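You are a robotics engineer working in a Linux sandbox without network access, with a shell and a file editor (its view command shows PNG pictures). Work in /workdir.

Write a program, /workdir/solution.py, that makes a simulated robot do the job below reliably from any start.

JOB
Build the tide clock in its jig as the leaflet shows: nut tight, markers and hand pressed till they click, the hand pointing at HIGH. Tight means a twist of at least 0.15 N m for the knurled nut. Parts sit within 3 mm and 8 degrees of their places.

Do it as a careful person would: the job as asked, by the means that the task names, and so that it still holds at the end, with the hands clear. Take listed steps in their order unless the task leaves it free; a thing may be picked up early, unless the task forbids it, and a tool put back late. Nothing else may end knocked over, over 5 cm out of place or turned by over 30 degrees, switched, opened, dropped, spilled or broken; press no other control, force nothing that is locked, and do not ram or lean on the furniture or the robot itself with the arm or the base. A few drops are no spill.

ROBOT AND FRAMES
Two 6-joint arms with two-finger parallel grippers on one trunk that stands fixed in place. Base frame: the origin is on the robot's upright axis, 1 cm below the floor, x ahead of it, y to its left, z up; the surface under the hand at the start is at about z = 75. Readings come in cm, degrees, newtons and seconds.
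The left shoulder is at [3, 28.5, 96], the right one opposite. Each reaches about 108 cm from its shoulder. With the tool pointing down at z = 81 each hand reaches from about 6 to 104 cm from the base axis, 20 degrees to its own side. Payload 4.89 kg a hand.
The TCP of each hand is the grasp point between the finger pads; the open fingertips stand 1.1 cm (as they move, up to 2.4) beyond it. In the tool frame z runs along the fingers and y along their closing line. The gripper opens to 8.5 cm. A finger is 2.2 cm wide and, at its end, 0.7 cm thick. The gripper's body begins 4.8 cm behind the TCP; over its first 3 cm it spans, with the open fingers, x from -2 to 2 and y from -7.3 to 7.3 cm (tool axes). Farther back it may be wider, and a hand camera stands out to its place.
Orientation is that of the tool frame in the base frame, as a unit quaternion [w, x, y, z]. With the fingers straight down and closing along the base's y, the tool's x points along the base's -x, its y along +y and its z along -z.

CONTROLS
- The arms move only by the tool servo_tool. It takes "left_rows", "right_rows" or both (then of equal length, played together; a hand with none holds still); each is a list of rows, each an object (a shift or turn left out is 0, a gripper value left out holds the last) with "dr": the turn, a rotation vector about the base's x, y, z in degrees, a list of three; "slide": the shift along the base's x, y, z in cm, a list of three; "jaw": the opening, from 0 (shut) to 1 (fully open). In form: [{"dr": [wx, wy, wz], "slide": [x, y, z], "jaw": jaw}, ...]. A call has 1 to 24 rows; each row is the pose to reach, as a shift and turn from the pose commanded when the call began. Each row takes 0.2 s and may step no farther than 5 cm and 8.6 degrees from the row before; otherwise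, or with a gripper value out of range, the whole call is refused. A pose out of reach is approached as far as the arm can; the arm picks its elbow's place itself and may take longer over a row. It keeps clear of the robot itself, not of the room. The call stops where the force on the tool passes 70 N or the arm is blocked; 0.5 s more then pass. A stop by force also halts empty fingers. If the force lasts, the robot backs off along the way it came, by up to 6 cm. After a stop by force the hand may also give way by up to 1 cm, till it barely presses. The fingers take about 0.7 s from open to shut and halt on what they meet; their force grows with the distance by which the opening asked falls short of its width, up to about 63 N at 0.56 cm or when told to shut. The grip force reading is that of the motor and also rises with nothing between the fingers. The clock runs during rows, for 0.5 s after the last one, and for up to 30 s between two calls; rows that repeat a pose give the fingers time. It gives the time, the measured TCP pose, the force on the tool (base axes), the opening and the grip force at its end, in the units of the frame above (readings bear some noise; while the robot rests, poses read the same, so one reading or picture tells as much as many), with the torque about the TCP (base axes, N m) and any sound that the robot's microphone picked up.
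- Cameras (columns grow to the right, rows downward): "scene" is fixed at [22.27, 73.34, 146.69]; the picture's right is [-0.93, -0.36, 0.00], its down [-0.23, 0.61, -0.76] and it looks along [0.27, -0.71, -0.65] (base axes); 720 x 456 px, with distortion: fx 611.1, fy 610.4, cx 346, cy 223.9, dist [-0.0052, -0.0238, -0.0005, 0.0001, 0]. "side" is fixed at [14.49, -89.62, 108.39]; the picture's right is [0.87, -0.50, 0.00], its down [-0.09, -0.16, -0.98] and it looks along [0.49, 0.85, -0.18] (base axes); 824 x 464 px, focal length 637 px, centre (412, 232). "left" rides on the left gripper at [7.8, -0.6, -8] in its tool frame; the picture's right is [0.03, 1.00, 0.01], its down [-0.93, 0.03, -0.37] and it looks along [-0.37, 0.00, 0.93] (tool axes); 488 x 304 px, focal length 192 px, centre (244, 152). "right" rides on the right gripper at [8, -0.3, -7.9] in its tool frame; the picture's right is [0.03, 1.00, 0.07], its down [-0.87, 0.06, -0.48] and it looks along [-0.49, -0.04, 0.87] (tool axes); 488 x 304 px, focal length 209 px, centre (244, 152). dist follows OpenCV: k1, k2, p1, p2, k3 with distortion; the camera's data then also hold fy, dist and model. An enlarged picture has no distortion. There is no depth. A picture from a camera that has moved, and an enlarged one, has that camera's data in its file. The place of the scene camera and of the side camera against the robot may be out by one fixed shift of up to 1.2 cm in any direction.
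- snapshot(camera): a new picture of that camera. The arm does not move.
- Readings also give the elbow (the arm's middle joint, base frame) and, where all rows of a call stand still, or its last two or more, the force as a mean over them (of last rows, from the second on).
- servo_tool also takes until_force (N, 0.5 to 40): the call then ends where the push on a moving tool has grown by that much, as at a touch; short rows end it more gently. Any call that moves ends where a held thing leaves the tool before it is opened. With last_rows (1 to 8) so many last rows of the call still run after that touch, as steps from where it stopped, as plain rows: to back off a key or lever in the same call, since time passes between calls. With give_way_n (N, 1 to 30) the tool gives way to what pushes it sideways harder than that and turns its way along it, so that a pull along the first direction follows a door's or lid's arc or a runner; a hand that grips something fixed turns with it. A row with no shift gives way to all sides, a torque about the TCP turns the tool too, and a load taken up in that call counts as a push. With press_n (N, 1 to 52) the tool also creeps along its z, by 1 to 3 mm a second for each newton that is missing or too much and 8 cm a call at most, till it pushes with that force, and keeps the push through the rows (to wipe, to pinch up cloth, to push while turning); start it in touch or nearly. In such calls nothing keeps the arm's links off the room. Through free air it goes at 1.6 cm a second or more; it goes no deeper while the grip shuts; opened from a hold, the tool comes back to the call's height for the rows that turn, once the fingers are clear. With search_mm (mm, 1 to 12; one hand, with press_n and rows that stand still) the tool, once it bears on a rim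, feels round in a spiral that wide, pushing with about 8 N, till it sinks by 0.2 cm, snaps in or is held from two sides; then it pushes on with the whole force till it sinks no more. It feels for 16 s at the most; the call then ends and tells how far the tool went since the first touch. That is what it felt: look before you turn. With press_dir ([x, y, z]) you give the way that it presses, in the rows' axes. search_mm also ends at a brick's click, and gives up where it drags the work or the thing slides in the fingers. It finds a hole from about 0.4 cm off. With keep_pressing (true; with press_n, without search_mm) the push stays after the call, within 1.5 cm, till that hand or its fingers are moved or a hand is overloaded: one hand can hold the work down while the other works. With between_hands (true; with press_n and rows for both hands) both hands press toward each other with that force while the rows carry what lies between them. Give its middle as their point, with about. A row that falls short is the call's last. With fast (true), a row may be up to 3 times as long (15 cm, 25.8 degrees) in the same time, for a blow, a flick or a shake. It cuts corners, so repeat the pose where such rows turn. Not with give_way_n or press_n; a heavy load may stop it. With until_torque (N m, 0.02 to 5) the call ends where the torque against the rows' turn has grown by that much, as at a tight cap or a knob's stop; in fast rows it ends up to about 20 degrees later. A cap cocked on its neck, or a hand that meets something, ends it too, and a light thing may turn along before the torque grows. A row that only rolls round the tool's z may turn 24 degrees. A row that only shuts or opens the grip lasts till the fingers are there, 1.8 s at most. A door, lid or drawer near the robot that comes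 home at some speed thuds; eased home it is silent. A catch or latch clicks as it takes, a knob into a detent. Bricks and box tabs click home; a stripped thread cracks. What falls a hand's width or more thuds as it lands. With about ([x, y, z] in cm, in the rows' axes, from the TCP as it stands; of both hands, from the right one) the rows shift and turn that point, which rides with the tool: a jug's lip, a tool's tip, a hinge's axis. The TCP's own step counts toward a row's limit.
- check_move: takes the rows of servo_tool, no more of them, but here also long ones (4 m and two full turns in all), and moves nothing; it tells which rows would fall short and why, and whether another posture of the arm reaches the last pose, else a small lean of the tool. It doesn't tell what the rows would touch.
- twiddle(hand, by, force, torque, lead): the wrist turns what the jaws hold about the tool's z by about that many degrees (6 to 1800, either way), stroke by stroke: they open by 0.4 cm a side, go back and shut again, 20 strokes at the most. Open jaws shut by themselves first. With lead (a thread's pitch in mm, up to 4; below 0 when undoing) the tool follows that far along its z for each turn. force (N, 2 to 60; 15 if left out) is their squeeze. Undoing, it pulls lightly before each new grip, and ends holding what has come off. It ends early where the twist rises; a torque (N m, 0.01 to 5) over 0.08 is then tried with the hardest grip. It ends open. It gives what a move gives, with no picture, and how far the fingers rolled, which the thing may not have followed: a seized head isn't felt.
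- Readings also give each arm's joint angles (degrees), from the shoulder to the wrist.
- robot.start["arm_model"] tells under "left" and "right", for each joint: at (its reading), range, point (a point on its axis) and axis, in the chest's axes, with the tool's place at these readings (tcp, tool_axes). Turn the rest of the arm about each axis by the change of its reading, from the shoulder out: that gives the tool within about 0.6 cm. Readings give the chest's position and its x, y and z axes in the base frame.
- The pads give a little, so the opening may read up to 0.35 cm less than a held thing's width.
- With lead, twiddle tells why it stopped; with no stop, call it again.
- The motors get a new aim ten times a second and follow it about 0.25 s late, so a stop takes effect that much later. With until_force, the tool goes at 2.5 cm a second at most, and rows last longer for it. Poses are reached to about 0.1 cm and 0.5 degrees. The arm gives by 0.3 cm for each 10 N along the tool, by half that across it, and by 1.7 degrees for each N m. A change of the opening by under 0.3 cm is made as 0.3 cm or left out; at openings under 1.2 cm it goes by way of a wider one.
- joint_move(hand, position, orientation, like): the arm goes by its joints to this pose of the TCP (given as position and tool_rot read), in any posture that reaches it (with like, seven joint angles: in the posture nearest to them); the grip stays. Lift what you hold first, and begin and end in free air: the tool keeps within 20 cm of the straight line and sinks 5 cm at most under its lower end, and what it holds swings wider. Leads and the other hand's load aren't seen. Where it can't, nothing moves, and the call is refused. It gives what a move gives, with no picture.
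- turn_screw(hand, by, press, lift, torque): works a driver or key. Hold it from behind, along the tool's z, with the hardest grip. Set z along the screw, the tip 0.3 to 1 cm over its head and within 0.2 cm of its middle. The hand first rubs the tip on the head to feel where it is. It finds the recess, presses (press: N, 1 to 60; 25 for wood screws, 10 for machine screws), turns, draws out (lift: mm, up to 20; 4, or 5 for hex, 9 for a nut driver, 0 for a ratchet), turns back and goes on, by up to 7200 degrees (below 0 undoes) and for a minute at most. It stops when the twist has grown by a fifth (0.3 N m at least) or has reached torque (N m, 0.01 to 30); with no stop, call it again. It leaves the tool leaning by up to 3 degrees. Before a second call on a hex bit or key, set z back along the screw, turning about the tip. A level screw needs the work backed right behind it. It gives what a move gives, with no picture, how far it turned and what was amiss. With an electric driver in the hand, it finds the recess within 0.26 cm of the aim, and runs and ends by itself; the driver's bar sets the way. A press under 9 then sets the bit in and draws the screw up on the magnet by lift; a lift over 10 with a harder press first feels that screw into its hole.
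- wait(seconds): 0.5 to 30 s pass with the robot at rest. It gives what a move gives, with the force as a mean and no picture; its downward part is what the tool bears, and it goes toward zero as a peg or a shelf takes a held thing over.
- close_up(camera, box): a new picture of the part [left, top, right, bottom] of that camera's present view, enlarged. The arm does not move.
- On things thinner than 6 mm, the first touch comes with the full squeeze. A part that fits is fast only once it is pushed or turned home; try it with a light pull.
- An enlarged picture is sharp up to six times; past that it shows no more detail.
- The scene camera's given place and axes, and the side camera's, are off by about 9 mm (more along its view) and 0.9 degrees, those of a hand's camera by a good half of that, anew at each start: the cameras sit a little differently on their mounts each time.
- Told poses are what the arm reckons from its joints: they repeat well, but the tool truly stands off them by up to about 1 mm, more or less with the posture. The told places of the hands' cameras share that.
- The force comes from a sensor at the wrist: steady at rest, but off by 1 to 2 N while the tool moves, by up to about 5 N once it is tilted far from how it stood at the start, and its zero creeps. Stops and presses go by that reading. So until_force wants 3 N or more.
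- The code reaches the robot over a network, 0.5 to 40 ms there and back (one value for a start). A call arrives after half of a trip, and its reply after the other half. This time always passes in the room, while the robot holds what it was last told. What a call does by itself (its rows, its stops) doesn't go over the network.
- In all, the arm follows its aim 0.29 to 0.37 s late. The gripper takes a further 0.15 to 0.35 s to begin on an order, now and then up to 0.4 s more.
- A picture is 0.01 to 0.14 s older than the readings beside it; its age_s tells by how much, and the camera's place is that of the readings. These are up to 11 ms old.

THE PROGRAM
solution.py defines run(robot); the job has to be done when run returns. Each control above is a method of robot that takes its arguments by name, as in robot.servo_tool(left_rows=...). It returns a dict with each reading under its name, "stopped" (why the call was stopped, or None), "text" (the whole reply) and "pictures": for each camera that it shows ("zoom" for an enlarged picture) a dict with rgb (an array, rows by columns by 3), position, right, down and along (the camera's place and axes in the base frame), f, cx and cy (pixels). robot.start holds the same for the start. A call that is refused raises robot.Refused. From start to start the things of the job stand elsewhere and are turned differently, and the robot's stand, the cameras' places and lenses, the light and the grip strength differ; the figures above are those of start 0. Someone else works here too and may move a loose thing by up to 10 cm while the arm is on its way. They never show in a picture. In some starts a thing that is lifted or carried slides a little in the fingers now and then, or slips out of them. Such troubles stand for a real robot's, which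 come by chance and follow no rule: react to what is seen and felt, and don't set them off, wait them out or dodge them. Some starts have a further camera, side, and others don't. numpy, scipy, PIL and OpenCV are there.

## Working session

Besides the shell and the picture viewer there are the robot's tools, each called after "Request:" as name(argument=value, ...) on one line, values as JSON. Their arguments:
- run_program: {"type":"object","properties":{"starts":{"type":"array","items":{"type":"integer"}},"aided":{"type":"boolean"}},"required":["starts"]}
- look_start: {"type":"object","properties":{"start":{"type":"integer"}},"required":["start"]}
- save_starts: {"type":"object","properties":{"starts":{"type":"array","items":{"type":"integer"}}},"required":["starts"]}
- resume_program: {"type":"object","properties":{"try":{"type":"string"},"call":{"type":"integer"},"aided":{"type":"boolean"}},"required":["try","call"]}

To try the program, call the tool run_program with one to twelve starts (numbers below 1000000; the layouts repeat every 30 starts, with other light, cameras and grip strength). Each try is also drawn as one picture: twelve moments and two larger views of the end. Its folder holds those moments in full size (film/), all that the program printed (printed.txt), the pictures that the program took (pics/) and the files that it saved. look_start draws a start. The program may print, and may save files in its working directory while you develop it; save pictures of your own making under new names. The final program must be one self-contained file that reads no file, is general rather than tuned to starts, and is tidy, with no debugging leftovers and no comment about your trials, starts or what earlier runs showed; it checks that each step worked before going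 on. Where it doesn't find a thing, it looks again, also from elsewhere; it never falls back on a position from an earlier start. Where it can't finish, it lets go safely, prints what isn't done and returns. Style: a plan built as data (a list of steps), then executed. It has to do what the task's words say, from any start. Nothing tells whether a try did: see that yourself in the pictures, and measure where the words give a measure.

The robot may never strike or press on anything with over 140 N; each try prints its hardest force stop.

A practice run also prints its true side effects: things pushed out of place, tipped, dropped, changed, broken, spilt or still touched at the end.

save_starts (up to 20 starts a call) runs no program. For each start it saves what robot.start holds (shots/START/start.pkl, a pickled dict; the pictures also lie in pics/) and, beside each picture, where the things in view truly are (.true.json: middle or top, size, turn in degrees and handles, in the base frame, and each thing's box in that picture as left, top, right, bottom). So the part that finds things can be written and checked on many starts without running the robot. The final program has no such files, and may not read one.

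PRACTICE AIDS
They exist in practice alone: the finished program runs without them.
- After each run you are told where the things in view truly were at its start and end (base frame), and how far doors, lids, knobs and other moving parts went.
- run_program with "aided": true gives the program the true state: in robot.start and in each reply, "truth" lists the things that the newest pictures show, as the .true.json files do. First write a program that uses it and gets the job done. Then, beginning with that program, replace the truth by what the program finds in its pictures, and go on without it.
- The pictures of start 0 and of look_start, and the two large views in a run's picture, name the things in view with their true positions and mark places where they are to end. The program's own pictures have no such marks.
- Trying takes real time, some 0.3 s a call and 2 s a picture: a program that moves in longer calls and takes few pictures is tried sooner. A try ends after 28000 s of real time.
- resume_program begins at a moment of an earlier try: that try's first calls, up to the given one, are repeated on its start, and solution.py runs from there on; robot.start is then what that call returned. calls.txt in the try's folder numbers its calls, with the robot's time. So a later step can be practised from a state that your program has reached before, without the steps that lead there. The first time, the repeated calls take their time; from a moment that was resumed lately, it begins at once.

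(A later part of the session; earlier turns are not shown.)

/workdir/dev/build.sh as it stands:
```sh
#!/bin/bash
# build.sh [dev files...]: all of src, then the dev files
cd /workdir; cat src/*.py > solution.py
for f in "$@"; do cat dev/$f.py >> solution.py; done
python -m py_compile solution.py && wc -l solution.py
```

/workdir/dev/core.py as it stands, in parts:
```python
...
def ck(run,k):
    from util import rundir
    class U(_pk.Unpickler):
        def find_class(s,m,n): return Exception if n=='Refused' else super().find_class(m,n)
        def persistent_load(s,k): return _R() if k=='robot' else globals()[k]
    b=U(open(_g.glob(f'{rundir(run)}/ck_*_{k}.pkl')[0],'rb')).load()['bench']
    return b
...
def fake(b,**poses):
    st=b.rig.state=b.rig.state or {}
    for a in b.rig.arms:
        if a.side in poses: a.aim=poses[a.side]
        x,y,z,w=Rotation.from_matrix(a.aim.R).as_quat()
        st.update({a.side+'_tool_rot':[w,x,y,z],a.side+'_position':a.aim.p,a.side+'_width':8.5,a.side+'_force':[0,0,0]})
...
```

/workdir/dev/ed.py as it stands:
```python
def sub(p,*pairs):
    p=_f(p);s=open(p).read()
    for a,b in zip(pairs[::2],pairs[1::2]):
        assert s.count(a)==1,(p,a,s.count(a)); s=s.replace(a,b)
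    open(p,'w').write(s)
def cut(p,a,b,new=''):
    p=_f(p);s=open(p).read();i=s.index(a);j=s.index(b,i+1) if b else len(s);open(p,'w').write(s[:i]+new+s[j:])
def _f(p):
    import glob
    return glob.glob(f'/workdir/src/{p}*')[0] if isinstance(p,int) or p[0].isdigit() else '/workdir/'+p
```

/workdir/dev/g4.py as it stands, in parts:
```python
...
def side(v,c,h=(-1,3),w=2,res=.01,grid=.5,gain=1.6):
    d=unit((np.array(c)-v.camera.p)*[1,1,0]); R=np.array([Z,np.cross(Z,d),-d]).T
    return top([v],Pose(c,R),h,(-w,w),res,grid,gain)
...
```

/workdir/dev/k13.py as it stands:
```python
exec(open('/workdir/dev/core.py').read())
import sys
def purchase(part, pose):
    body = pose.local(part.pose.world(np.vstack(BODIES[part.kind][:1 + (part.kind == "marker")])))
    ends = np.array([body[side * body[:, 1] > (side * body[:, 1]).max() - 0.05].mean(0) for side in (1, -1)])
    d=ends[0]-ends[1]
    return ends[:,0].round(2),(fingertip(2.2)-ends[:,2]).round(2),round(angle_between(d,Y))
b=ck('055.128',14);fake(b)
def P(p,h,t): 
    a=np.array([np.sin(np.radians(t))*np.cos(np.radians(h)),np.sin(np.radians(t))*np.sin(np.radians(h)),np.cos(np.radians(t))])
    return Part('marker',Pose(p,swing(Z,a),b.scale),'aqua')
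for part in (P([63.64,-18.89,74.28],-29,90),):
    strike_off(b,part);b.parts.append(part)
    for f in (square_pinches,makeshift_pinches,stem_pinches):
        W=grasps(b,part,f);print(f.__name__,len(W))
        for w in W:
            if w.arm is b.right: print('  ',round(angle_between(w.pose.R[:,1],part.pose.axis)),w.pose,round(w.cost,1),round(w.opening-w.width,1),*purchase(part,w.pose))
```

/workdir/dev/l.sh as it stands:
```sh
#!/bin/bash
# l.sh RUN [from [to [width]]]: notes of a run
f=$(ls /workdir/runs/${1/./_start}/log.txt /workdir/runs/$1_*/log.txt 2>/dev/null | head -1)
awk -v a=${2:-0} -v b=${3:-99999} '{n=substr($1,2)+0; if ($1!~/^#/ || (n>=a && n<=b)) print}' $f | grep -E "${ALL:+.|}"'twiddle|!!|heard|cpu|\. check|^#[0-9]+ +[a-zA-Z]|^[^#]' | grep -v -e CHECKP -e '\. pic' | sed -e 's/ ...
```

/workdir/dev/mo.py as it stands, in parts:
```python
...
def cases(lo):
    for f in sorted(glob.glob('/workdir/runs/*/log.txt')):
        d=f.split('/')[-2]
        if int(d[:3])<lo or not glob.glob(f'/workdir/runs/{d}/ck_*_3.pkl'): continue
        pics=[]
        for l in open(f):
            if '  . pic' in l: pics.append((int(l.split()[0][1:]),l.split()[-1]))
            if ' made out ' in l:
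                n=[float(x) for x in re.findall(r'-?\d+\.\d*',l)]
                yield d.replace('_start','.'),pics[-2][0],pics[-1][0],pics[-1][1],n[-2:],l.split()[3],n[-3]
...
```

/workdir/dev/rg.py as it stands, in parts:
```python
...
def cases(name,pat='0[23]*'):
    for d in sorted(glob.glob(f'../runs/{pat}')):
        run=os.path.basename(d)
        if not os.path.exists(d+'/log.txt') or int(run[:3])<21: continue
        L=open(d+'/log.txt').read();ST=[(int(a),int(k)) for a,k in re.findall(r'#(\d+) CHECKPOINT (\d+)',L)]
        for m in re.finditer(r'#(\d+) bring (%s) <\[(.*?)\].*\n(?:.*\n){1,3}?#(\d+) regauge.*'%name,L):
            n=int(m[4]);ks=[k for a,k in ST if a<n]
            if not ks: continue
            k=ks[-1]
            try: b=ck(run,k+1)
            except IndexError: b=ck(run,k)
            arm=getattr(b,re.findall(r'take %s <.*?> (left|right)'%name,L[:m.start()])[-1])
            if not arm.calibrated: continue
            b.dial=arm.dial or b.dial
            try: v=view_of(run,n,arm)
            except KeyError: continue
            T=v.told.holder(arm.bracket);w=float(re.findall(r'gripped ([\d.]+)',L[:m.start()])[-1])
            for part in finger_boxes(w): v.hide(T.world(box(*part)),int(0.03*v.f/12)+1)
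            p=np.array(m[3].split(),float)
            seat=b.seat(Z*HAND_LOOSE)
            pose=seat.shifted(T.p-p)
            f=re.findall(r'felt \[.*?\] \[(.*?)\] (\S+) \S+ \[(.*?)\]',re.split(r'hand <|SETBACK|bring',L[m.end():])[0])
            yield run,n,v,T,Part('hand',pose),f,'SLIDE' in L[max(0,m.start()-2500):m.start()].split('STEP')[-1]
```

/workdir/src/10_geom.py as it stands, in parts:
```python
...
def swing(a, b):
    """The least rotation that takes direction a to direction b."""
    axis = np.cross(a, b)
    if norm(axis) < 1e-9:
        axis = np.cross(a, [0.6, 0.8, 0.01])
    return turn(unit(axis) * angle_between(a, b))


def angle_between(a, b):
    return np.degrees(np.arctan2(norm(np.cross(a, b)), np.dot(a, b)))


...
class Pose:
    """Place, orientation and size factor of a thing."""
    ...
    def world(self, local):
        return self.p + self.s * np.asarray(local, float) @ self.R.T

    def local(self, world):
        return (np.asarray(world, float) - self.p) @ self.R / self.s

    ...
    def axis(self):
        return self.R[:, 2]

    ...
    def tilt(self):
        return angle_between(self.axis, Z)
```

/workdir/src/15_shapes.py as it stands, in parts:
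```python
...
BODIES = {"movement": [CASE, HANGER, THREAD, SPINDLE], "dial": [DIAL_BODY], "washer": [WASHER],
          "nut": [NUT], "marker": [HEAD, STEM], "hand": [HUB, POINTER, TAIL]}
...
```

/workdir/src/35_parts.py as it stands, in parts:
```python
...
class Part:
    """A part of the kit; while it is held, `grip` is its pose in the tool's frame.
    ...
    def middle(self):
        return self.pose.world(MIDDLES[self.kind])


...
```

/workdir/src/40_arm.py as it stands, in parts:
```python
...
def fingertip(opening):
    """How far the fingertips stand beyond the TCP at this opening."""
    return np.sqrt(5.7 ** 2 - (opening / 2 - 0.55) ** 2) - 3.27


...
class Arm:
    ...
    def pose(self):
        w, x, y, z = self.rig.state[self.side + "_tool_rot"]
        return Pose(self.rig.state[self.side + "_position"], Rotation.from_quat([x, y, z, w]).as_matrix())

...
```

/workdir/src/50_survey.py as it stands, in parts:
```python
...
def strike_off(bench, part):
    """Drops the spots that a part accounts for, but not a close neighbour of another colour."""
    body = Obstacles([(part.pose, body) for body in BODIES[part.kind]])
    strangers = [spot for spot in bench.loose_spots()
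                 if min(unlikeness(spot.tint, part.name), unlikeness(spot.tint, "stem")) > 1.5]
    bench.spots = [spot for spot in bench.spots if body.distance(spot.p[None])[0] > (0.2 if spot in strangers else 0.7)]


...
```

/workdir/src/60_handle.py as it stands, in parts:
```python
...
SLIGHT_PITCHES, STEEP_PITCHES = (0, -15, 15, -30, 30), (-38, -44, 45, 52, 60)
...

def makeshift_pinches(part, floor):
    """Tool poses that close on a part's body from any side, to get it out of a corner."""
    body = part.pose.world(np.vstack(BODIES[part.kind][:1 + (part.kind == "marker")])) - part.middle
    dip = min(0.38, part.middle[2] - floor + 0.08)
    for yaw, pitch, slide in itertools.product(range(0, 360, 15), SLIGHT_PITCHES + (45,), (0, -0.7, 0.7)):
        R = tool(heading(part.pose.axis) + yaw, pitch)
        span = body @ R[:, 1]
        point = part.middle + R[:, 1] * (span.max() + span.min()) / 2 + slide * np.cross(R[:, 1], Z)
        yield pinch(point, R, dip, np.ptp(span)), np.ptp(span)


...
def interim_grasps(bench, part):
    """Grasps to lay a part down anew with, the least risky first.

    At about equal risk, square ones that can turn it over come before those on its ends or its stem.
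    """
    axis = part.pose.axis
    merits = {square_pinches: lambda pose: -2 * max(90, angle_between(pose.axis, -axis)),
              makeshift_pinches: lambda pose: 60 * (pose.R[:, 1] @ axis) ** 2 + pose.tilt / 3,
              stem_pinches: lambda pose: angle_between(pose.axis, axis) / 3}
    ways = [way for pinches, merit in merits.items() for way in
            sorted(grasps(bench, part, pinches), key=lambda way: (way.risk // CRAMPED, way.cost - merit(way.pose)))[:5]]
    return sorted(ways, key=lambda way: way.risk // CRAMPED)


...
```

```bash
cd /workdir/dev && sed -i 's/for part in (P(\[63.64,-18.89,74.28\],-29,90),):/for part in (P([45.6,-17.55,74.66],-128,121.7),):/' k13.py && python k13.py | cut -c1-130 | awk '$1>=90 || /pinches/' | head -64; grep -n "JIG_THICK\b" ../src/15_shapes.py | head -2; python - <<'E'
exec(open('/workdir/dev/core.py').read())
b=ck('055.128',14);print(b.table,b.jig,b.scale)
b=ck('043.98',14);print(b.table,b.jig,b.scale)
E
ALL=1 ./l.sh 043.98 643 665 170
```

```text
square_pinches 0
makeshift_pinches 84
   115 <[ 45.11 -19.58  76.29] axis82.0 tilt135.0> -5.2 1.1 [ 0.28 -0.37] [-0.22 -0.08] 19
   127 <[ 45.6  -19.55  76.28] axis97.0 tilt135.0> -5.2 1.1 [ 0.8  -0.35] [-0.19 -0.13] 28
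   115 <[ 45.16 -19.21  76.46] axis82.0 tilt150.0> -4.6 1.1 [ 0.54 -0.12] [-0.02 -0.06] 19
   127 <[ 45.55 -19.18  76.45] axis97.0 tilt150.0> -4.5 1.1 [ 1.03 -0.09] [ 0.15 -0.1 ] 28
   115 <[ 45.19 -19.02  76.49] yaw82.0 tilt165.0> -4.1 1.1 [0.96 0.32] [0.23 0.02] 19
   127 <[ 45.53 -18.99  76.48] yaw97.0 tilt165.0> -3.9 1.1 [1.39 0.37] [ 0.52 -0.01] 28
   103 <[ 44.67 -19.48  76.29] axis67.0 tilt135.0> -3.2 1.1 [ 0.17 -0.32] [-0.2  -0.12] 15
   115 <[ 45.28 -18.33  76.49] yaw82.0 tilt165.0> -2.5 1.1 [1.24 0.8 ] [0.82 0.32] 19
   115 <[ 45.24 -18.67  76.36] yaw82.0 tilt180.0> -2.4 1.1 [1.14 0.58] [0.68 0.31] 19
   103 <[ 44.82 -19.13  76.46] axis67.0 tilt150.0> -2.3 1.1 [ 0.43 -0.07] [-0.03 -0.09] 15
   137 <[ 46.07 -19.38  76.28] axis112.0 tilt135.0> -1.8 1.1 [ 0.57 -0.18] [-0.02 -0.07] 17
   103 <[ 44.9  -18.95  76.49] yaw67.0 tilt165.0> -1.5 1.1 [0.85 0.38] [0.19 0.01] 15
   127 <[ 45.49 -18.65  76.35] yaw97.0 tilt180.0> -1.5 1.1 [1.48 0.64] [1.07 0.29] 28
   115 <[ 45.21 -18.89  76.29] axis82.0 tilt135.0> -0.9 1.1 [-0.21 -0.86] [0.27 0.41] 19
   137 <[ 45.93 -19.04  76.44] axis112.0 tilt150.0> -0.4 1.1 [0.77 0.07] [0.24 0.  ] 17
   127 <[ 45.45 -18.31  76.48] yaw97.0 tilt165.0> -0.3 1.1 [1.48 0.86] [1.29 0.32] 28
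   90 <[ 44.5  -18.95  76.47] axis52.0 tilt150.0> -0.0 1.1 [-0.19 -0.18] [-0.07 -0.06] 1
   127 <[ 45.51 -18.86  76.28] axis97.0 tilt135.0> 0.2 1.1 [ 0.3  -0.84] [0.31 0.36] 28
   103 <[ 45.17 -18.31  76.49] yaw67.0 tilt165.0> 0.2 1.1 [1.17 0.85] [0.73 0.34] 15
   137 <[ 45.86 -18.86  76.47] yaw112.0 tilt165.0> 0.9 1.1 [1.11 0.49] [0.54 0.13] 17
   115 <[ 45.26 -18.52  76.46] axis82.0 tilt150.0> 0.9 1.1 [-0.06 -0.73] [0.33 0.29] 19
   90 <[ 44.5  -18.95  76.47] axis52.0 tilt150.0> 1.4 1.1 [0.18 0.19] [-0.06 -0.07] 1
   90 <[ 44.27 -19.25  76.29] axis52.0 tilt135.0> 1.6 1.1 [-0.07 -0.07] [-0.17 -0.18] 1
   115 <[ 45.28 -18.32  76.49] yaw82.0 tilt165.0> 2.2 1.1 [ 0.28 -0.35] [0.41 0.2 ] 19
   127 <[ 45.47 -18.49  76.45] axis97.0 tilt150.0> 2.6 1.1 [ 0.43 -0.69] [0.5  0.25] 28
stem_pinches 0
10:JIG_HALF, JIG_THICK = 10.84, 1.15                                   # from the middle of its board's top
12:JIG_BOARD = box((-JIG_HALF, JIG_HALF), (-JIG_HALF, JIG_HALF), (-JIG_THICK, 0))
73.3145706408173 <[54.59 -5.99 74.51] yaw-2.0 tilt0.0> 1.0445576617884629
73.23089366663216 <[54.52 -6.03 74.43] yaw-1.7 tilt0.0> 1.0434571933811205
#644 . t1045.4 R[ 45.86 -18.91 79.44] F[-0.8 0.2 0.3] T[-0.05 -0.11 -0.03] w3.53 g0.1 
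#645 . t1046.3 R[ 45.86 -18.91 79.44] F[-0.7 0. 0.2] T[-0.02 -0.1 -0.01] w3.53 g0.0 
#645 take aqua marker <[ 45.66 -17.56 74.67] axis-128 tilt121.9> right <[ 45.93 -18.87 76.48] axis112 tilt165.0> 0.698 3.495 False 0.000
#646 stands aqua marker [ 0.01 -0.04 0. ] 0.863
#647 . t1049.6 {'until_force': 4} R[ 45.92 -18.88 76.65] F[-0.6 0.1 1. ] T[-0.07 -0.09 0. ] w3.53 g0.2 {'stopped': 'stopped in row 13 (right hand): FORCE'}
#648 . t1050.7 R[ 45.91 -18.88 76.76] F[-0.6 -0.2 0.1] T[ 0. -0.08 0. ] w3.53 g0.0 
#649 !! . t1052.2 R[ 46. -18.95 77.37] F[-1.1 -0.1 5. ] T[ 0.12 -0.09 -0.06] w1.25 g0.1 {'stopped': 'stopped in row 1 (right hand): the force on the tool passed its limit
#649 gripped 1.250 1.774
#649 SETBACK press the aqua marker in at 11 o'clock Setback('the aqua marker was not gripped') fit_marker set_in bring fetch take
#650 !! . t1053.7 R[ 46. -18.98 77.41] F[-1.2 -0.1 -0.2] T[-0.01 -0.18 -0.07] w1.82 g0.0 {'stops so far': '1, the hardest at 70 N'}
#651 !! . t1055.6 R[ 45.94 -19.02 81.37] F[-0.7 -0.3 -0.7] T[ 0.05 -0.1 -0.04] w1.82 g0.0 {'stops so far': '1, the hardest at 70 N'}
#653 !! . t1057.6 R[ 46.97 -19.49 83.47] F[-1.1 -0.5 -0.5] T[ 0.07 -0.19 -0.02] w8.51 g0.0 {'stops so far': '1, the hardest at 70 N'}
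#656 !! . t1062.2 R[ 45.02 -15.83 83.49] F[-0.5 -0.5 0.2] T[ 0.05 -0.06 -0.02] w8.51 g0.0 {'stops so far': '1, the hardest at 70 N'}
#657 made out marker <[ 44.71 -17.42 74.75] axis-93 tilt127.4> 0.936 [-0.5 0.12]
#659 !! . t1068.0 R[ 44.62 -18.66 79.86] F[0.1 0.2 0.3] T[-0.05 0.05 0.02] w2.85 g0.0 {'stops so far': '1, the hardest at 70 N'}
#660 !! . t1069.9 R[ 44.54 -19.3 79.02] F[0.2 0.1 0.4] T[-0.04 0.05 0.02] w2.85 g0.0 {'stops so far': '1, the hardest at 70 N'}
#660 take aqua marker <[ 44.71 -17.42 74.75] axis-93 tilt127.4> right <[ 44.6 -19.36 76.06] axis87 tilt135.0> -2.975 2.874 True 0.000
#661 stands aqua marker [-0. -0.08 0. ] 0.863
#662 !! . t1073.2 {'until_force': 4} R[ 44.61 -19.37 76.07] F[ 0.6 -0.1 0.6] T[-0.03 0.1 0.06] w2.85 g0.0 {'stops so far': '1, the hardest at 70 N'}
#663 !! . t1074.7 R[ 44.61 -19.37 76.08] F[ 0.3 -0.3 0.6] T[-0.01 0.07 0.05] w1.75 g18.5 {'stops so far': '1, the hardest at 70 N'}
#663 gripped 1.750 1.774
#664 !! . t1076.9 R[ 44.61 -19.35 79.26] F[ 0.6 0.2 -0.1] T[-0.01 0.08 0.07] w1.75 g18.5 {'stops so far': '1, the hardest at 70 N'}
```

```bash
cd /workdir/dev && PYTHONPATH=. python - <<'E'
from ed import *
sub(60,'''def makeshift_pinches(part, floor):
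    """Tool poses that close on a part's body from any side, to get it out of a corner."""
    body = part.pose.world(np.vstack(BODIES[part.kind][:1 + (part.kind == "marker")])) - part.middle
    dip = min(0.38, part.middle[2] - floor + 0.08)
    for yaw, pitch, slide in itertools.product(range(0, 360, 15), SLIGHT_PITCHES + (45,), (0, -0.7, 0.7)):
''','''def bulk(part):
    """The points of as much of a part as is stout enough to be gripped."""
    return part.pose.world(np.vstack(BODIES[part.kind][:1 + (part.kind == "marker")]))


def purchase(part, pose):
    """How soundly the fingers meet a part: well inside their pads, and at places that face each other."""
    body = pose.local(bulk(part))
    ends = np.array([body[across > across.max() - 0.05].mean(0) for across in (body[:, 1], -body[:, 1])])
    margin = min(0.3, 0.95 - np.abs(ends[:, 0]).max(), fingertip(np.ptp(body[:, 1])) - ends[:, 2].max())
    return 150 * margin - angle_between(ends[0] - ends[1], Y)


def makeshift_pinches(part, floor):
    """Tool poses that close on a part's body from any side, to get it out of a corner."""
    body, dip = bulk(part) - part.middle, min(0.38, part.middle[2] - floor + 0.08)
    for yaw, pitch, slide in itertools.product(range(0, 360, 15), SLIGHT_PITCHES + (45,), np.linspace(-0.7, 0.7, 5)):
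''',
"makeshift_pinches: lambda pose: 60 * (pose.R[:, 1] @ axis) ** 2 + pose.tilt / 3,",
"makeshift_pinches: lambda pose: 60 * (pose.R[:, 1] @ axis) ** 2 + pose.tilt / 3 + purchase(part, pose),")
E
cat > k14.py <<'E'
exec(open('/workdir/dev/core.py').read())
import sys,re,glob,time
def pur(part, pose):
    body = pose.local(bulk(part))
    ends = np.array([body[side * body[:, 1] > (side * body[:, 1]).max() - 0.05].mean(0) for side in (1, -1)])
    return 'x%.2f d%.2f sk%d'%(np.abs(ends[:,0]).max(),(fingertip(2.2)-ends[:,2]).min(),angle_between(ends[0]-ends[1],Y))
def ax(h,t): return np.array([np.sin(np.radians(t))*np.cos(np.radians(h)),np.sin(np.radians(t))*np.sin(np.radians(h)),np.cos(np.radians(t))])
for f in sorted(glob.glob('/workdir/runs/*/log.txt')):
    run=f.split('/')[3]
    if int(run[:3])<36: continue
    k=None
    for l in open(f):
        if 'CHECKPOINT' in l: k=l.split()[-1]
        m=re.match(r'#(\d+) take (\w+) marker <\[(.*?)\] axis(\S+) tilt(\S+?)> .* tilt(\S+)> \S+ (\S+) False',l)
        if m and k and (float(m.group(6))<179 or run.startswith('043')):
            try: b=ck(run.replace('_start','.'),k);fake(b)
            except Exception as e: print(run,'--',repr(e)[:50]);continue
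            part=Part('marker',Pose([float(v) for v in m.group(3).split()],swing(Z,ax(float(m.group(4)),float(m.group(5)))),b.scale),m.group(2))
            b.bad_grasps=[]
            strike_off(b,part);b.parts.append(part);t=time.time()
            W=interim_grasps(b,part)
            w=W[0] if W else None
            print(run,m.group(1),'tilt',m.group(5),'was',m.group(6),'now',w and (w.arm.side[0],w.square,round(angle_between(w.pose.R[:,1],part.pose.axis)),round(w.pose.tilt),round(w.width,2),round(w.cost,1),round(w.opening-w.width,1),pur(part,w.pose)),'%.1fs'%(time.time()-t))
E
python k14.py 2>&1 | sed 's/np.float64//g' | cut -c1-150
```

```text
036_start80 413 tilt 54.4 was 165.0 now ('r', False, 135, 135, (2.44), (28.5), (1.1), 'x1.13 d-0.25 sk20') 1.6s
036_start80 493 tilt 55.7 was 150.0 now ('r', False, 44, 180, (2.46), (16.0), (0.6), 'x0.32 d-0.32 sk19') 1.6s
036_start80 570 tilt 90.0 was 165.0 now ('r', False, 15, 180, (2.63), (9.5), (0.6), 'x0.66 d0.39 sk3') 1.7s
036_start81 452 tilt 90.0 was 150.0 now ('r', False, 105, 165, (1.8), (1.3), (1.1), 'x0.69 d0.20 sk15') 1.8s
039_start78 538 tilt 90.0 was 165.0 now ('l', False, 150, 165, (2.38), (4.2), (1.1), 'x0.69 d0.34 sk5') 2.2s
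039_start88 568 tilt 119.1 was 165.0 now ('l', False, 128, 165, (2.17), (1.3), (1.1), 'x0.68 d0.19 sk26') 1.8s
043_start102 388 tilt 90.0 was 180.0 now ('r', False, 180, 180, (2.2), (-6.5), (1.1), 'x0.35 d0.38 sk0') 1.7s
043_start102 643 tilt 90.0 was 180.0 now ('r', False, 180, 180, (2.2), (-5.1), (1.1), 'x0.35 d0.38 sk0') 1.7s
043_start95 378 tilt 106.8 was 165.0 now ('r', False, 34, 165, (2.47), (-0.7), (1.1), 'x0.36 d0.30 sk9') 1.7s
043_start95 529 tilt 90.0 was 180.0 now ('r', False, 165, 180, (2.52), (0.3), (1.1), 'x0.52 d0.40 sk3') 2.5s
043_start96 401 tilt 90.0 was 180.0 now ('r', False, 180, 180, (2.53), (-1.9), (1.1), 'x0.35 d0.40 sk0') 1.8s
043_start97 294 tilt 90.0 was 180.0 now ('r', False, 165, 180, (2.6), (8.4), (0.6), 'x0.67 d0.40 sk3') 1.6s
043_start97 407 tilt 90.0 was 180.0 now ('r', False, 165, 180, (2.6), (0.4), (1.1), 'x0.67 d0.40 sk3') 1.6s
043_start98 549 tilt 90.0 was 180.0 now ('r', False, 165, 180, (2.54), (-0.3), (1.1), 'x0.52 d0.39 sk2') 1.6s
043_start98 561 tilt 90.0 was 165.0 now ('r', False, 165, 180, (2.54), (-0.7), (1.1), 'x0.52 d0.40 sk2') 1.6s
043_start98 645 tilt 121.9 was 165.0 now ('r', False, 137, 165, (2.39), (6.2), (1.1), 'x0.77 d0.22 sk17') 2.3s
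046_start110 528 tilt 18.8 was 135.0 now ('r', True, 86, 150, 1.84, (39.9), 1.1, 'x0.73 d-0.25 sk23') 1.9s
046_start110 589 tilt 16.2 was 150.0 now ('r', True, 89, 150, 1.84, (43.3), 1.1, 'x0.70 d0.13 sk2') 1.9s
046_start110 748 tilt 17.4 was 135.0 now ('r', True, 88, 150, 1.84, (41.2), 1.1, 'x0.69 d0.07 sk5') 1.8s
046_start230 611 tilt 90.0 was 150.0 now ('r', False, 45, 165, (2.45), (8.5), (1.1), 'x0.75 d0.19 sk19') 2.3s
046_start350 596 tilt 90.0 was 150.0 now ('r', False, 30, 180, (2.59), (5.4), (1.1), 'x0.53 d0.40 sk5') 2.3s
047_start110 441 tilt 157.5 was 150.0 now ('r', False, 71, 150, 0.87, (-7.3), 1.1, 'x1.69 d-0.94 sk13') 2.8s
048_start260 423 tilt 158.2 was 150.0 now ('r', False, 96, 150, 0.87, (-6.0), 1.1, 'x2.15 d-0.70 sk22') 2.8s
048_start260 500 tilt 90.0 was 150.0 now ('r', False, 150, 180, (2.6), (6.2), (1.1), 'x0.18 d0.39 sk5') 1.8s
055_start128 542 tilt 90.0 was 165.0 now ('r', False, 165, 180, (2.54), (1.1), (1.1), 'x0.52 d0.39 sk2') 1.6s
055_start128 556 tilt 90.0 was 165.0 now ('r', False, 150, 165, (2.51), (7.1), (1.1), 'x0.71 d0.32 sk5') 1.6s
```

```bash
cd /workdir && dev/build.sh trace full
```

```text
2643 solution.py
```

Request:
run_program(starts=[128,98,68,88,78,81,230,95])

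```text
start 128: the program ran to its end; ended at 1132 s after 729 calls; force stops 0; side effects: none; picture: runs/060_start128/film.png
truly, at the start (base frame, cm): clock movement middle [37.4, 5.8, 75.8], turned 124.0 degrees; tide dial middle [53.6, 13.6, 78.4], turned -90.0 degrees; dial washer middle [45.7, -24.1, 74.8], turned -11.0 degrees; sea glass marker middle [56.3, -27.7, 75.1], turned -58.0 degrees; sea glass marker middle [51.6, -28.0, 75.1], turned -80.0 degrees; sea glass marker middle [52.1, -37.1, 75.1], turned 55.0 degrees; sea glass marker middle [56.9, -36.9, 75.1], turned -149.0 degrees; sea glass marker middle [73.6, -34.2, 74.2], turned -160.0 degrees; sea glass marker middle [56.1, -23.1, 75.1], turned 7.0 degrees; sea glass marker middle [56.6, -32.3, 75.1], turned 163.0 degrees; sea glass marker middle [51.8, -32.6, 75.1], turned 46.0 degrees; sea glass marker middle [63.8, -19.0, 74.2], turned 150.0 degrees; sea glass marker middle [68.8, -32.3, 74.2], turned 149.0 degrees; sea glass marker middle [45.5, -17.8, 74.4], turned -98.0 degrees; sea glass marker middle [69.7, -40.1, 74.2], turned 6.0 degrees; knurled nut middle [46.6, -27.4, 74.2], turned 49.0 degrees
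truly, at the end (base frame, cm): clock movement middle [55.8, -6.1, 77.1], turned -92.0 degrees; tide dial middle [54.5, -6.0, 76.8], turned -92.0 degrees; dial washer middle [54.6, -6.0, 77.5], turned 44.0 degrees; sea glass marker middle [61.7, -6.2, 77.6], turned -1.0 degrees; sea glass marker middle [60.6, -9.7, 77.6], turned 9.0 degrees; sea glass marker middle [57.9, -12.3, 77.6], turned 129.0 degrees; sea glass marker middle [54.3, -13.1, 77.6], turned -91.0 degrees; sea glass marker middle [48.2, -9.4, 77.6], turned 101.0 degrees; sea glass marker middle [50.7, -12.1, 77.6], turned 21.0 degrees; sea glass marker middle [47.3, -5.7, 77.6], turned -168.0 degrees; sea glass marker middle [48.4, -2.2, 77.6], turned 89.0 degrees; sea glass marker middle [51.1, 0.4, 77.6], turned -153.0 degrees; sea glass marker middle [54.7, 1.2, 77.6], turned -117.0 degrees; sea glass marker middle [60.8, -2.6, 77.6], turned -67.0 degrees; sea glass marker middle [58.3, 0.2, 77.6], turned -74.0 degrees; knurled nut middle [54.5, -6.0, 78.1], turned -150.0 degrees
DONE

start 98: the program ran to its end; ended at 1126 s after 692 calls; force stops 0; side effects: none; picture: runs/060_start98/film.png
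truly, at the start (base frame, cm): clock movement middle [37.4, 5.8, 75.8], turned 124.0 degrees; tide dial middle [53.6, 13.6, 78.4], turned -90.0 degrees; dial washer middle [45.7, -24.1, 74.8], turned -11.0 degrees; sea glass marker middle [56.3, -27.7, 75.1], turned -58.0 degrees; sea glass marker middle [51.6, -28.0, 75.1], turned -80.0 degrees; sea glass marker middle [52.1, -37.1, 75.1], turned 55.0 degrees; sea glass marker middle [56.9, -36.9, 75.1], turned -149.0 degrees; sea glass marker middle [73.6, -34.2, 74.2], turned -160.0 degrees; sea glass marker middle [56.1, -23.1, 75.1], turned 7.0 degrees; sea glass marker middle [56.6, -32.3, 75.1], turned 163.0 degrees; sea glass marker middle [51.8, -32.6, 75.1], turned 46.0 degrees; sea glass marker middle [63.8, -19.0, 74.2], turned 150.0 degrees; sea glass marker middle [68.8, -32.3, 74.2], turned 149.0 degrees; sea glass marker middle [45.5, -17.7, 74.4], turned -97.0 degrees; sea glass marker middle [69.7, -40.1, 74.2], turned 6.0 degrees; knurled nut middle [46.6, -27.4, 74.2], turned 49.0 degrees
truly, at the end (base frame, cm): clock movement middle [55.8, -6.1, 77.1], turned -92.0 degrees; tide dial middle [54.5, -6.0, 76.8], turned -92.0 degrees; dial washer middle [54.5, -6.0, 77.5], turned 49.0 degrees; sea glass marker middle [61.7, -6.2, 77.6], turned 0.0 degrees; sea glass marker middle [60.6, -9.8, 77.6], turned 10.0 degrees; sea glass marker middle [57.9, -12.3, 77.6], turned 130.0 degrees; sea glass marker middle [54.2, -13.2, 77.6], turned -105.0 degrees; sea glass marker middle [48.1, -9.4, 77.6], turned 179.0 degrees; sea glass marker middle [50.7, -12.1, 77.6], turned 21.0 degrees; sea glass marker middle [47.3, -5.8, 77.6], turned -168.0 degrees; sea glass marker middle [48.4, -2.2,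 77.6], turned 89.0 degrees; sea glass marker middle [51.1, 0.3, 77.6], turned -151.0 degrees; sea glass marker middle [54.7, 1.2, 77.6], turned -106.0 degrees; sea glass marker middle [60.8, -2.6, 77.6], turned 119.0 degrees; sea glass marker middle [58.3, 0.1, 77.6], turned -62.0 degrees; knurled nut middle [54.5, -6.0, 78.1], turned -160.0 degrees
DONE

start 68: the program ran to its end; ended at 1125 s after 656 calls; force stops 0; side effects: none; picture: runs/060_start68/film.png
truly, at the start (base frame, cm): clock movement middle [37.4, 5.8, 75.8], turned 124.0 degrees; tide dial middle [53.6, 13.6, 78.4], turned -90.0 degrees; dial washer middle [45.7, -24.1, 74.8], turned -11.0 degrees; sea glass marker middle [56.3, -27.7, 75.1], turned -58.0 degrees; sea glass marker middle [51.6, -28.0, 75.1], turned -80.0 degrees; sea glass marker middle [52.1, -37.1, 75.1], turned 55.0 degrees; sea glass marker middle [56.9, -36.9, 75.1], turned -149.0 degrees; sea glass marker middle [73.6, -34.2, 74.2], turned -160.0 degrees; sea glass marker middle [56.1, -23.1, 75.1], turned 7.0 degrees; sea glass marker middle [56.6, -32.3, 75.1], turned 163.0 degrees; sea glass marker middle [51.8, -32.6, 75.1], turned 46.0 degrees; sea glass marker middle [63.8, -19.0, 74.2], turned 150.0 degrees; sea glass marker middle [68.8, -32.3, 74.2], turned 149.0 degrees; sea glass marker middle [45.5, -17.7, 74.4], turned -97.0 degrees; sea glass marker middle [69.7, -40.1, 74.2], turned 6.0 degrees; knurled nut middle [46.6, -27.4, 74.2], turned 49.0 degrees
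truly, at the end (base frame, cm): clock movement middle [55.8, -6.0, 77.1], turned -92.0 degrees; tide dial middle [54.5, -6.0, 76.8], turned -92.0 degrees; dial washer middle [54.5, -6.0, 77.5], turned 63.0 degrees; sea glass marker middle [61.7, -6.2, 77.6], turned 15.0 degrees; sea glass marker middle [60.7, -9.8, 77.6], turned 9.0 degrees; sea glass marker middle [57.9, -12.3, 77.6], turned 129.0 degrees; sea glass marker middle [54.3, -13.2, 77.6], turned -106.0 degrees; sea glass marker middle [48.2, -9.4, 77.6], turned 148.0 degrees; sea glass marker middle [50.8, -12.1, 77.6], turned 21.0 degrees; sea glass marker middle [47.4, -5.8, 77.6], turned -170.0 degrees; sea glass marker middle [48.4, -2.2, 77.6], turned 89.0 degrees; sea glass marker middle [60.9, -2.6, 77.6], turned 148.0 degrees; sea glass marker middle [54.8, 1.2, 77.6], turned -107.0 degrees; sea glass marker middle [51.2, 0.3, 77.6], turned 179.0 degrees; sea glass marker middle [58.3, 0.1, 77.6], turned -60.0 degrees; knurled nut middle [54.5, -6.0, 78.1], turned -158.0 degrees
press the aqua marker in at 8 o'clock: the fingers met something beside the aqua marker
press the aqua marker in at 8 o'clock: the fingers met something beside the aqua marker
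DONE

start 88: the program ran to its end; ended at 1426 s after 806 calls; force stops 0; side effects: none; picture: runs/060_start88/film.png
truly, at the start (base frame, cm): clock movement middle [36.0, 35.9, 75.6], turned -100.0 degrees; tide dial middle [51.2, 28.7, 77.9], turned 90.0 degrees; dial washer middle [38.2, -3.8, 74.6], turned 171.0 degrees; sea glass marker middle [49.0, -11.2, 74.9], turned -163.0 degrees; sea glass marker middle [44.3, -11.6, 74.9], turned 138.0 degrees; sea glass marker middle [58.5, -25.7, 74.0], turned -3.0 degrees; sea glass marker middle [42.3, -27.5, 74.0], turned 49.0 degrees; sea glass marker middle [63.0, -13.1, 74.0], turned -35.0 degrees; sea glass marker middle [48.2, -2.4, 74.9], turned -87.0 degrees; sea glass marker middle [44.0, -7.2, 74.9], turned 21.0 degrees; sea glass marker middle [48.6, -6.8, 74.9], turned 129.0 degrees; sea glass marker middle [58.1, -0.5, 74.0], turned 38.0 degrees; sea glass marker middle [58.3, -9.5, 74.0], turned 68.0 degrees; sea glass marker middle [58.0, 4.7, 74.2], turned 1.0 degrees; sea glass marker middle [70.4, -18.2, 74.0], turned 107.0 degrees; knurled nut middle [32.1, 2.4, 73.6], turned 92.0 degrees
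truly, at the end (base frame, cm): clock movement middle [47.7, 11.5, 76.8], turned -91.0 degrees; tide dial middle [46.5, 11.6, 76.5], turned -91.0 degrees; dial washer middle [46.5, 11.5, 77.2], turned -173.0 degrees; sea glass marker middle [53.4, 11.5, 77.3], turned -164.0 degrees; sea glass marker middle [52.5, 8.0, 77.3], turned -178.0 degrees; sea glass marker middle [42.9, 5.6, 77.3], turned -121.0 degrees; sea glass marker middle [46.6, 18.5, 77.3], turned 131.0 degrees; sea glass marker middle [40.4, 8.2, 77.3], turned -45.0 degrees; sea glass marker middle [49.9, 5.5, 77.3], turned -105.0 degrees; sea glass marker middle [39.5, 11.6, 77.3], turned 20.0 degrees; sea glass marker middle [40.5, 15.1, 77.3], turned 164.0 degrees; sea glass marker middle [52.5, 15.0, 77.3], turned -7.0 degrees; sea glass marker middle [46.4, 4.6, 77.3], turned -66.0 degrees; sea glass marker middle [43.1, 17.6, 77.3], turned 29.0 degrees; sea glass marker middle [50.0, 17.5, 77.3], turned -3.0 degrees; knurled nut middle [43.6, 13.4, 77.6], turned 12.0 degrees
press the aqua marker in at 8 o'clock: the aqua marker was not gripped
DONE

start 78: the program ran to its end; ended at 1091 s after 682 calls; force stops 0; side effects: none; picture: runs/060_start78/film.png
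truly, at the start (base frame, cm): clock movement middle [44.5, 27.7, 76.1], turned 176.0 degrees; tide dial middle [61.8, 37.4, 78.5], turned 172.0 degrees; dial washer middle [57.3, -1.9, 75.2], turned -22.0 degrees; sea glass marker middle [66.7, -6.9, 75.4], turned 150.0 degrees; sea glass marker middle [61.7, -10.7, 75.4], turned 32.0 degrees; sea glass marker middle [66.5, -22.2, 74.5], turned 31.0 degrees; sea glass marker middle [57.2, -23.9, 74.5], turned 132.0 degrees; sea glass marker middle [79.4, -11.5, 74.5], turned 2.0 degrees; sea glass marker middle [62.2, -6.4, 75.4], turned -179.0 degrees; sea glass marker middle [67.2, -2.6, 75.4], turned 29.0 degrees; sea glass marker middle [66.2, -11.2, 75.4], turned 23.0 degrees; sea glass marker middle [68.5, 2.3, 74.5], turned 43.0 degrees; sea glass marker middle [71.2, -7.4, 75.4], turned -11.0 degrees; sea glass marker middle [46.2, 13.2, 74.5], turned 105.0 degrees; sea glass marker middle [73.3, -23.1, 74.5], turned 32.0 degrees; knurled nut middle [49.4, 3.9, 74.1], turned 87.0 degrees
truly, at the end (base frame, cm): clock movement middle [62.9, 13.8, 77.3], turned -86.0 degrees; tide dial middle [61.8, 13.7, 77.0], turned -87.0 degrees; dial washer middle [61.7, 13.8, 77.7], turned -14.0 degrees; sea glass marker middle [68.6, 14.1, 77.8], turned 138.0 degrees; sea glass marker middle [67.9, 10.7, 77.8], turned 66.0 degrees; sea glass marker middle [58.7, 7.6, 77.8], turned 153.0 degrees; sea glass marker middle [61.4, 20.5, 77.8], turned 139.0 degrees; sea glass marker middle [56.1, 10.0, 77.8], turned -41.0 degrees; sea glass marker middle [65.5, 8.0, 77.8], turned -161.0 degrees; sea glass marker middle [55.0, 13.4, 77.8], turned 48.0 degrees; sea glass marker middle [55.7, 16.8, 77.8], turned 57.0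 degrees; sea glass marker middle [67.5, 17.5, 77.8], turned 154.0 degrees; sea glass marker middle [62.2, 6.9, 77.8], turned 8.0 degrees; sea glass marker middle [64.9, 19.8, 77.8], turned -71.0 degrees; sea glass marker middle [58.0, 19.4, 77.8], turned -132.0 degrees; knurled nut middle [61.7, 13.8, 78.3], turned 126.0 degrees
DONE

start 81: the program ran to its end; ended at 1069 s after 672 calls; force stops 0; side effects: none; picture: runs/060_start81/film.png
truly, at the start (base frame, cm): clock movement middle [37.1, -6.9, 76.1], turned 25.0 degrees; tide dial middle [47.4, 26.5, 78.8], turned 52.0 degrees; dial washer middle [45.4, -18.1, 75.2], turned 25.0 degrees; sea glass marker middle [59.9, -19.5, 75.4], turned -176.0 degrees; sea glass marker middle [51.2, -21.0, 75.4], turned -112.0 degrees; sea glass marker middle [63.9, -34.3, 74.5], turned 118.0 degrees; sea glass marker middle [50.9, -34.6, 74.5], turned 131.0 degrees; sea glass marker middle [54.8, -16.0, 75.4], turned -80.0 degrees; sea glass marker middle [62.3, -10.1, 74.5], turned -92.0 degrees; sea glass marker middle [55.6, -20.2, 75.4], turned 38.0 degrees; sea glass marker middle [50.5, -16.8, 75.4], turned -143.0 degrees; sea glass marker middle [56.3, -24.4, 75.4], turned -116.0 degrees; sea glass marker middle [60.7, -23.6, 75.4], turned 124.0 degrees; sea glass marker middle [46.1, -26.5, 74.9], turned 68.0 degrees; sea glass marker middle [55.8, -35.0, 74.5], turned 125.0 degrees; knurled nut middle [37.2, -21.5, 74.2], turned -137.0 degrees
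truly, at the end (base frame, cm): clock movement middle [53.5, 1.5, 77.2], turned -89.0 degrees; tide dial middle [52.3, 1.5, 77.0], turned -88.0 degrees; dial washer middle [52.3, 1.4, 77.7], turned 48.0 degrees; sea glass marker middle [58.9, 1.7, 77.8], turned -114.0 degrees; sea glass marker middle [58.1, -1.7, 77.8], turned -110.0 degrees; sea glass marker middle [49.1, -4.4, 77.8], turned -104.0 degrees; sea glass marker middle [52.1, 8.1, 77.8], turned 90.0 degrees; sea glass marker middle [55.8, -4.2, 77.8], turned -63.0 degrees; sea glass marker middle [46.6, -2.0, 77.8], turned -59.0 degrees; sea glass marker middle [45.6, 1.3, 77.8], turned 10.0 degrees; sea glass marker middle [46.4, 4.6, 77.8], turned -97.0 degrees; sea glass marker middle [48.8, 7.1, 77.8], turned -84.0 degrees; sea glass marker middle [52.5, -5.2, 77.8], turned 155.0 degrees; sea glass marker middle [57.9, 5.0, 77.8], turned 0.0 degrees; sea glass marker middle [55.4, 7.3, 77.8], turned -73.0 degrees; knurled nut middle [52.3, 1.4, 78.2], turned -158.0 degrees
DONE

start 230: the program ran to its end; ended at 1110 s after 724 calls; force stops 0; side effects: none; picture: runs/060_start230/film.png
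truly, at the start (base frame, cm): clock movement middle [40.8, 26.2, 75.9], turned 60.0 degrees; tide dial middle [59.8, 24.0, 78.1], turned -95.0 degrees; dial washer middle [47.9, -17.1, 74.9], turned -35.0 degrees; sea glass marker middle [58.5, -19.4, 75.2], turned -116.0 degrees; sea glass marker middle [52.5, -22.7, 75.2], turned -163.0 degrees; sea glass marker middle [50.0, -39.8, 74.2], turned 162.0 degrees; sea glass marker middle [60.1, -42.0, 74.2], turned -109.0 degrees; sea glass marker middle [57.3, -23.9, 75.2], turned -161.0 degrees; sea glass marker middle [56.2, -15.2, 74.6], turned -91.0 degrees; sea glass marker middle [56.2, -28.5, 75.2], turned -134.0 degrees; sea glass marker middle [61.0, -29.7, 75.2], turned -124.0 degrees; sea glass marker middle [62.8, -14.8, 74.2], turned -60.0 degrees; sea glass marker middle [51.4, -27.3, 75.2], turned 76.0 degrees; sea glass marker middle [54.3, -14.2, 74.2], turned 21.0 degrees; sea glass marker middle [71.0, -28.2, 74.2], turned -63.0 degrees; knurled nut middle [37.9, -23.3, 73.8], turned 110.0 degrees
truly, at the end (base frame, cm): clock movement middle [57.5, -1.0, 77.2], turned -95.0 degrees; tide dial middle [56.3, -0.9, 77.0], turned -95.0 degrees; dial washer middle [56.2, -0.9, 77.7], turned -28.0 degrees; sea glass marker middle [63.7, -1.5, 77.8], turned -120.0 degrees; sea glass marker middle [62.4, -5.1, 77.8], turned -123.0 degrees; sea glass marker middle [52.0, -7.0, 77.8], turned -154.0 degrees; sea glass marker middle [56.9, 6.5, 77.8], turned -155.0 degrees; sea glass marker middle [59.4, -7.6, 77.8], turned -136.0 degrees; sea glass marker middle [49.5, -4.1, 77.8], turned -5.0 degrees; sea glass marker middle [48.8, -0.3, 77.8], turned -138.0 degrees; sea glass marker middle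 [50.1, 3.4, 77.8], turned -83.0 degrees; sea glass marker middle [63.0, 2.3, 77.8], turned 19.0 degrees; sea glass marker middle [55.6, -8.3, 77.8], turned 71.0 degrees; sea glass marker middle [53.1, 5.8, 77.8], turned -1.0 degrees; sea glass marker middle [60.5, 5.2, 77.8], turned -108.0 degrees; knurled nut middle [56.2, -0.9, 78.3], turned -16.0 degrees
DONE

start 95: the program ran to its end; ended at 1074 s after 653 calls; force stops 0; side effects: none; picture: runs/060_start95/film.png
truly, at the start (base frame, cm): clock movement middle [35.0, 14.9, 77.3], turned -20.0 degrees; tide dial middle [49.6, 14.7, 79.7], turned -86.0 degrees; dial washer middle [37.9, -24.5, 76.3], turned 165.0 degrees; sea glass marker middle [42.0, -38.3, 76.6], turned 35.0 degrees; sea glass marker middle [47.3, -34.3, 76.6], turned 70.0 degrees; sea glass marker middle [60.7, -38.1, 75.6], turned 113.0 degrees; sea glass marker middle [43.5, -24.7, 76.6], turned -21.0 degrees; sea glass marker middle [47.8, -29.8, 76.6], turned -124.0 degrees; sea glass marker middle [58.6, -16.6, 75.8], turned 5.0 degrees; sea glass marker middle [43.0, -29.2, 76.6], turned 174.0 degrees; sea glass marker middle [61.2, -34.0, 75.6], turned -54.0 degrees; sea glass marker middle [45.8, -20.2, 75.6], turned -110.0 degrees; sea glass marker middle [52.5, -30.3, 76.6], turned 154.0 degrees; sea glass marker middle [42.5, -33.8, 76.6], turned -8.0 degrees; sea glass marker middle [51.1, -46.1, 75.6], turned -172.0 degrees; knurled nut middle [30.5, -21.5, 75.2], turned -12.0 degrees
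truly, at the end (base frame, cm): clock movement middle [48.0, -7.9, 78.5], turned -92.0 degrees; tide dial middle [46.8, -7.9, 78.3], turned -92.0 degrees; dial washer middle [46.8, -7.9, 79.0], turned -168.0 degrees; sea glass marker middle [54.0, -8.2, 79.1], turned 106.0 degrees; sea glass marker middle [52.9, -11.7, 79.1], turned 158.0 degrees; sea glass marker middle [40.5, -11.2, 79.1], turned -32.0 degrees; sea glass marker middle [46.5, -15.1, 79.1], turned -38.0 degrees; sea glass marker middle [50.1, -14.3, 79.1], turned -95.0 degrees; sea glass marker middle [43.0, -14.0, 79.1], turned 118.0 degrees; sea glass marker middle [39.6, -7.6, 79.1], turned 171.0 degrees; sea glass marker middle [43.5, -1.6, 79.1], turned -137.0 degrees; sea glass marker middle [53.2, -4.6, 79.1], turned -169.0 degrees; sea glass marker middle [47.1, -0.7, 79.1], turned -177.0 degrees; sea glass marker middle [40.8, -4.1, 79.1], turned 51.0 degrees; sea glass marker middle [50.6, -1.9, 79.1], turned 43.0 degrees; knurled nut middle [46.8, -7.9, 79.6], turned -134.0 degrees
screw the nut tight: the left arm was stopped on its way
DONE
```

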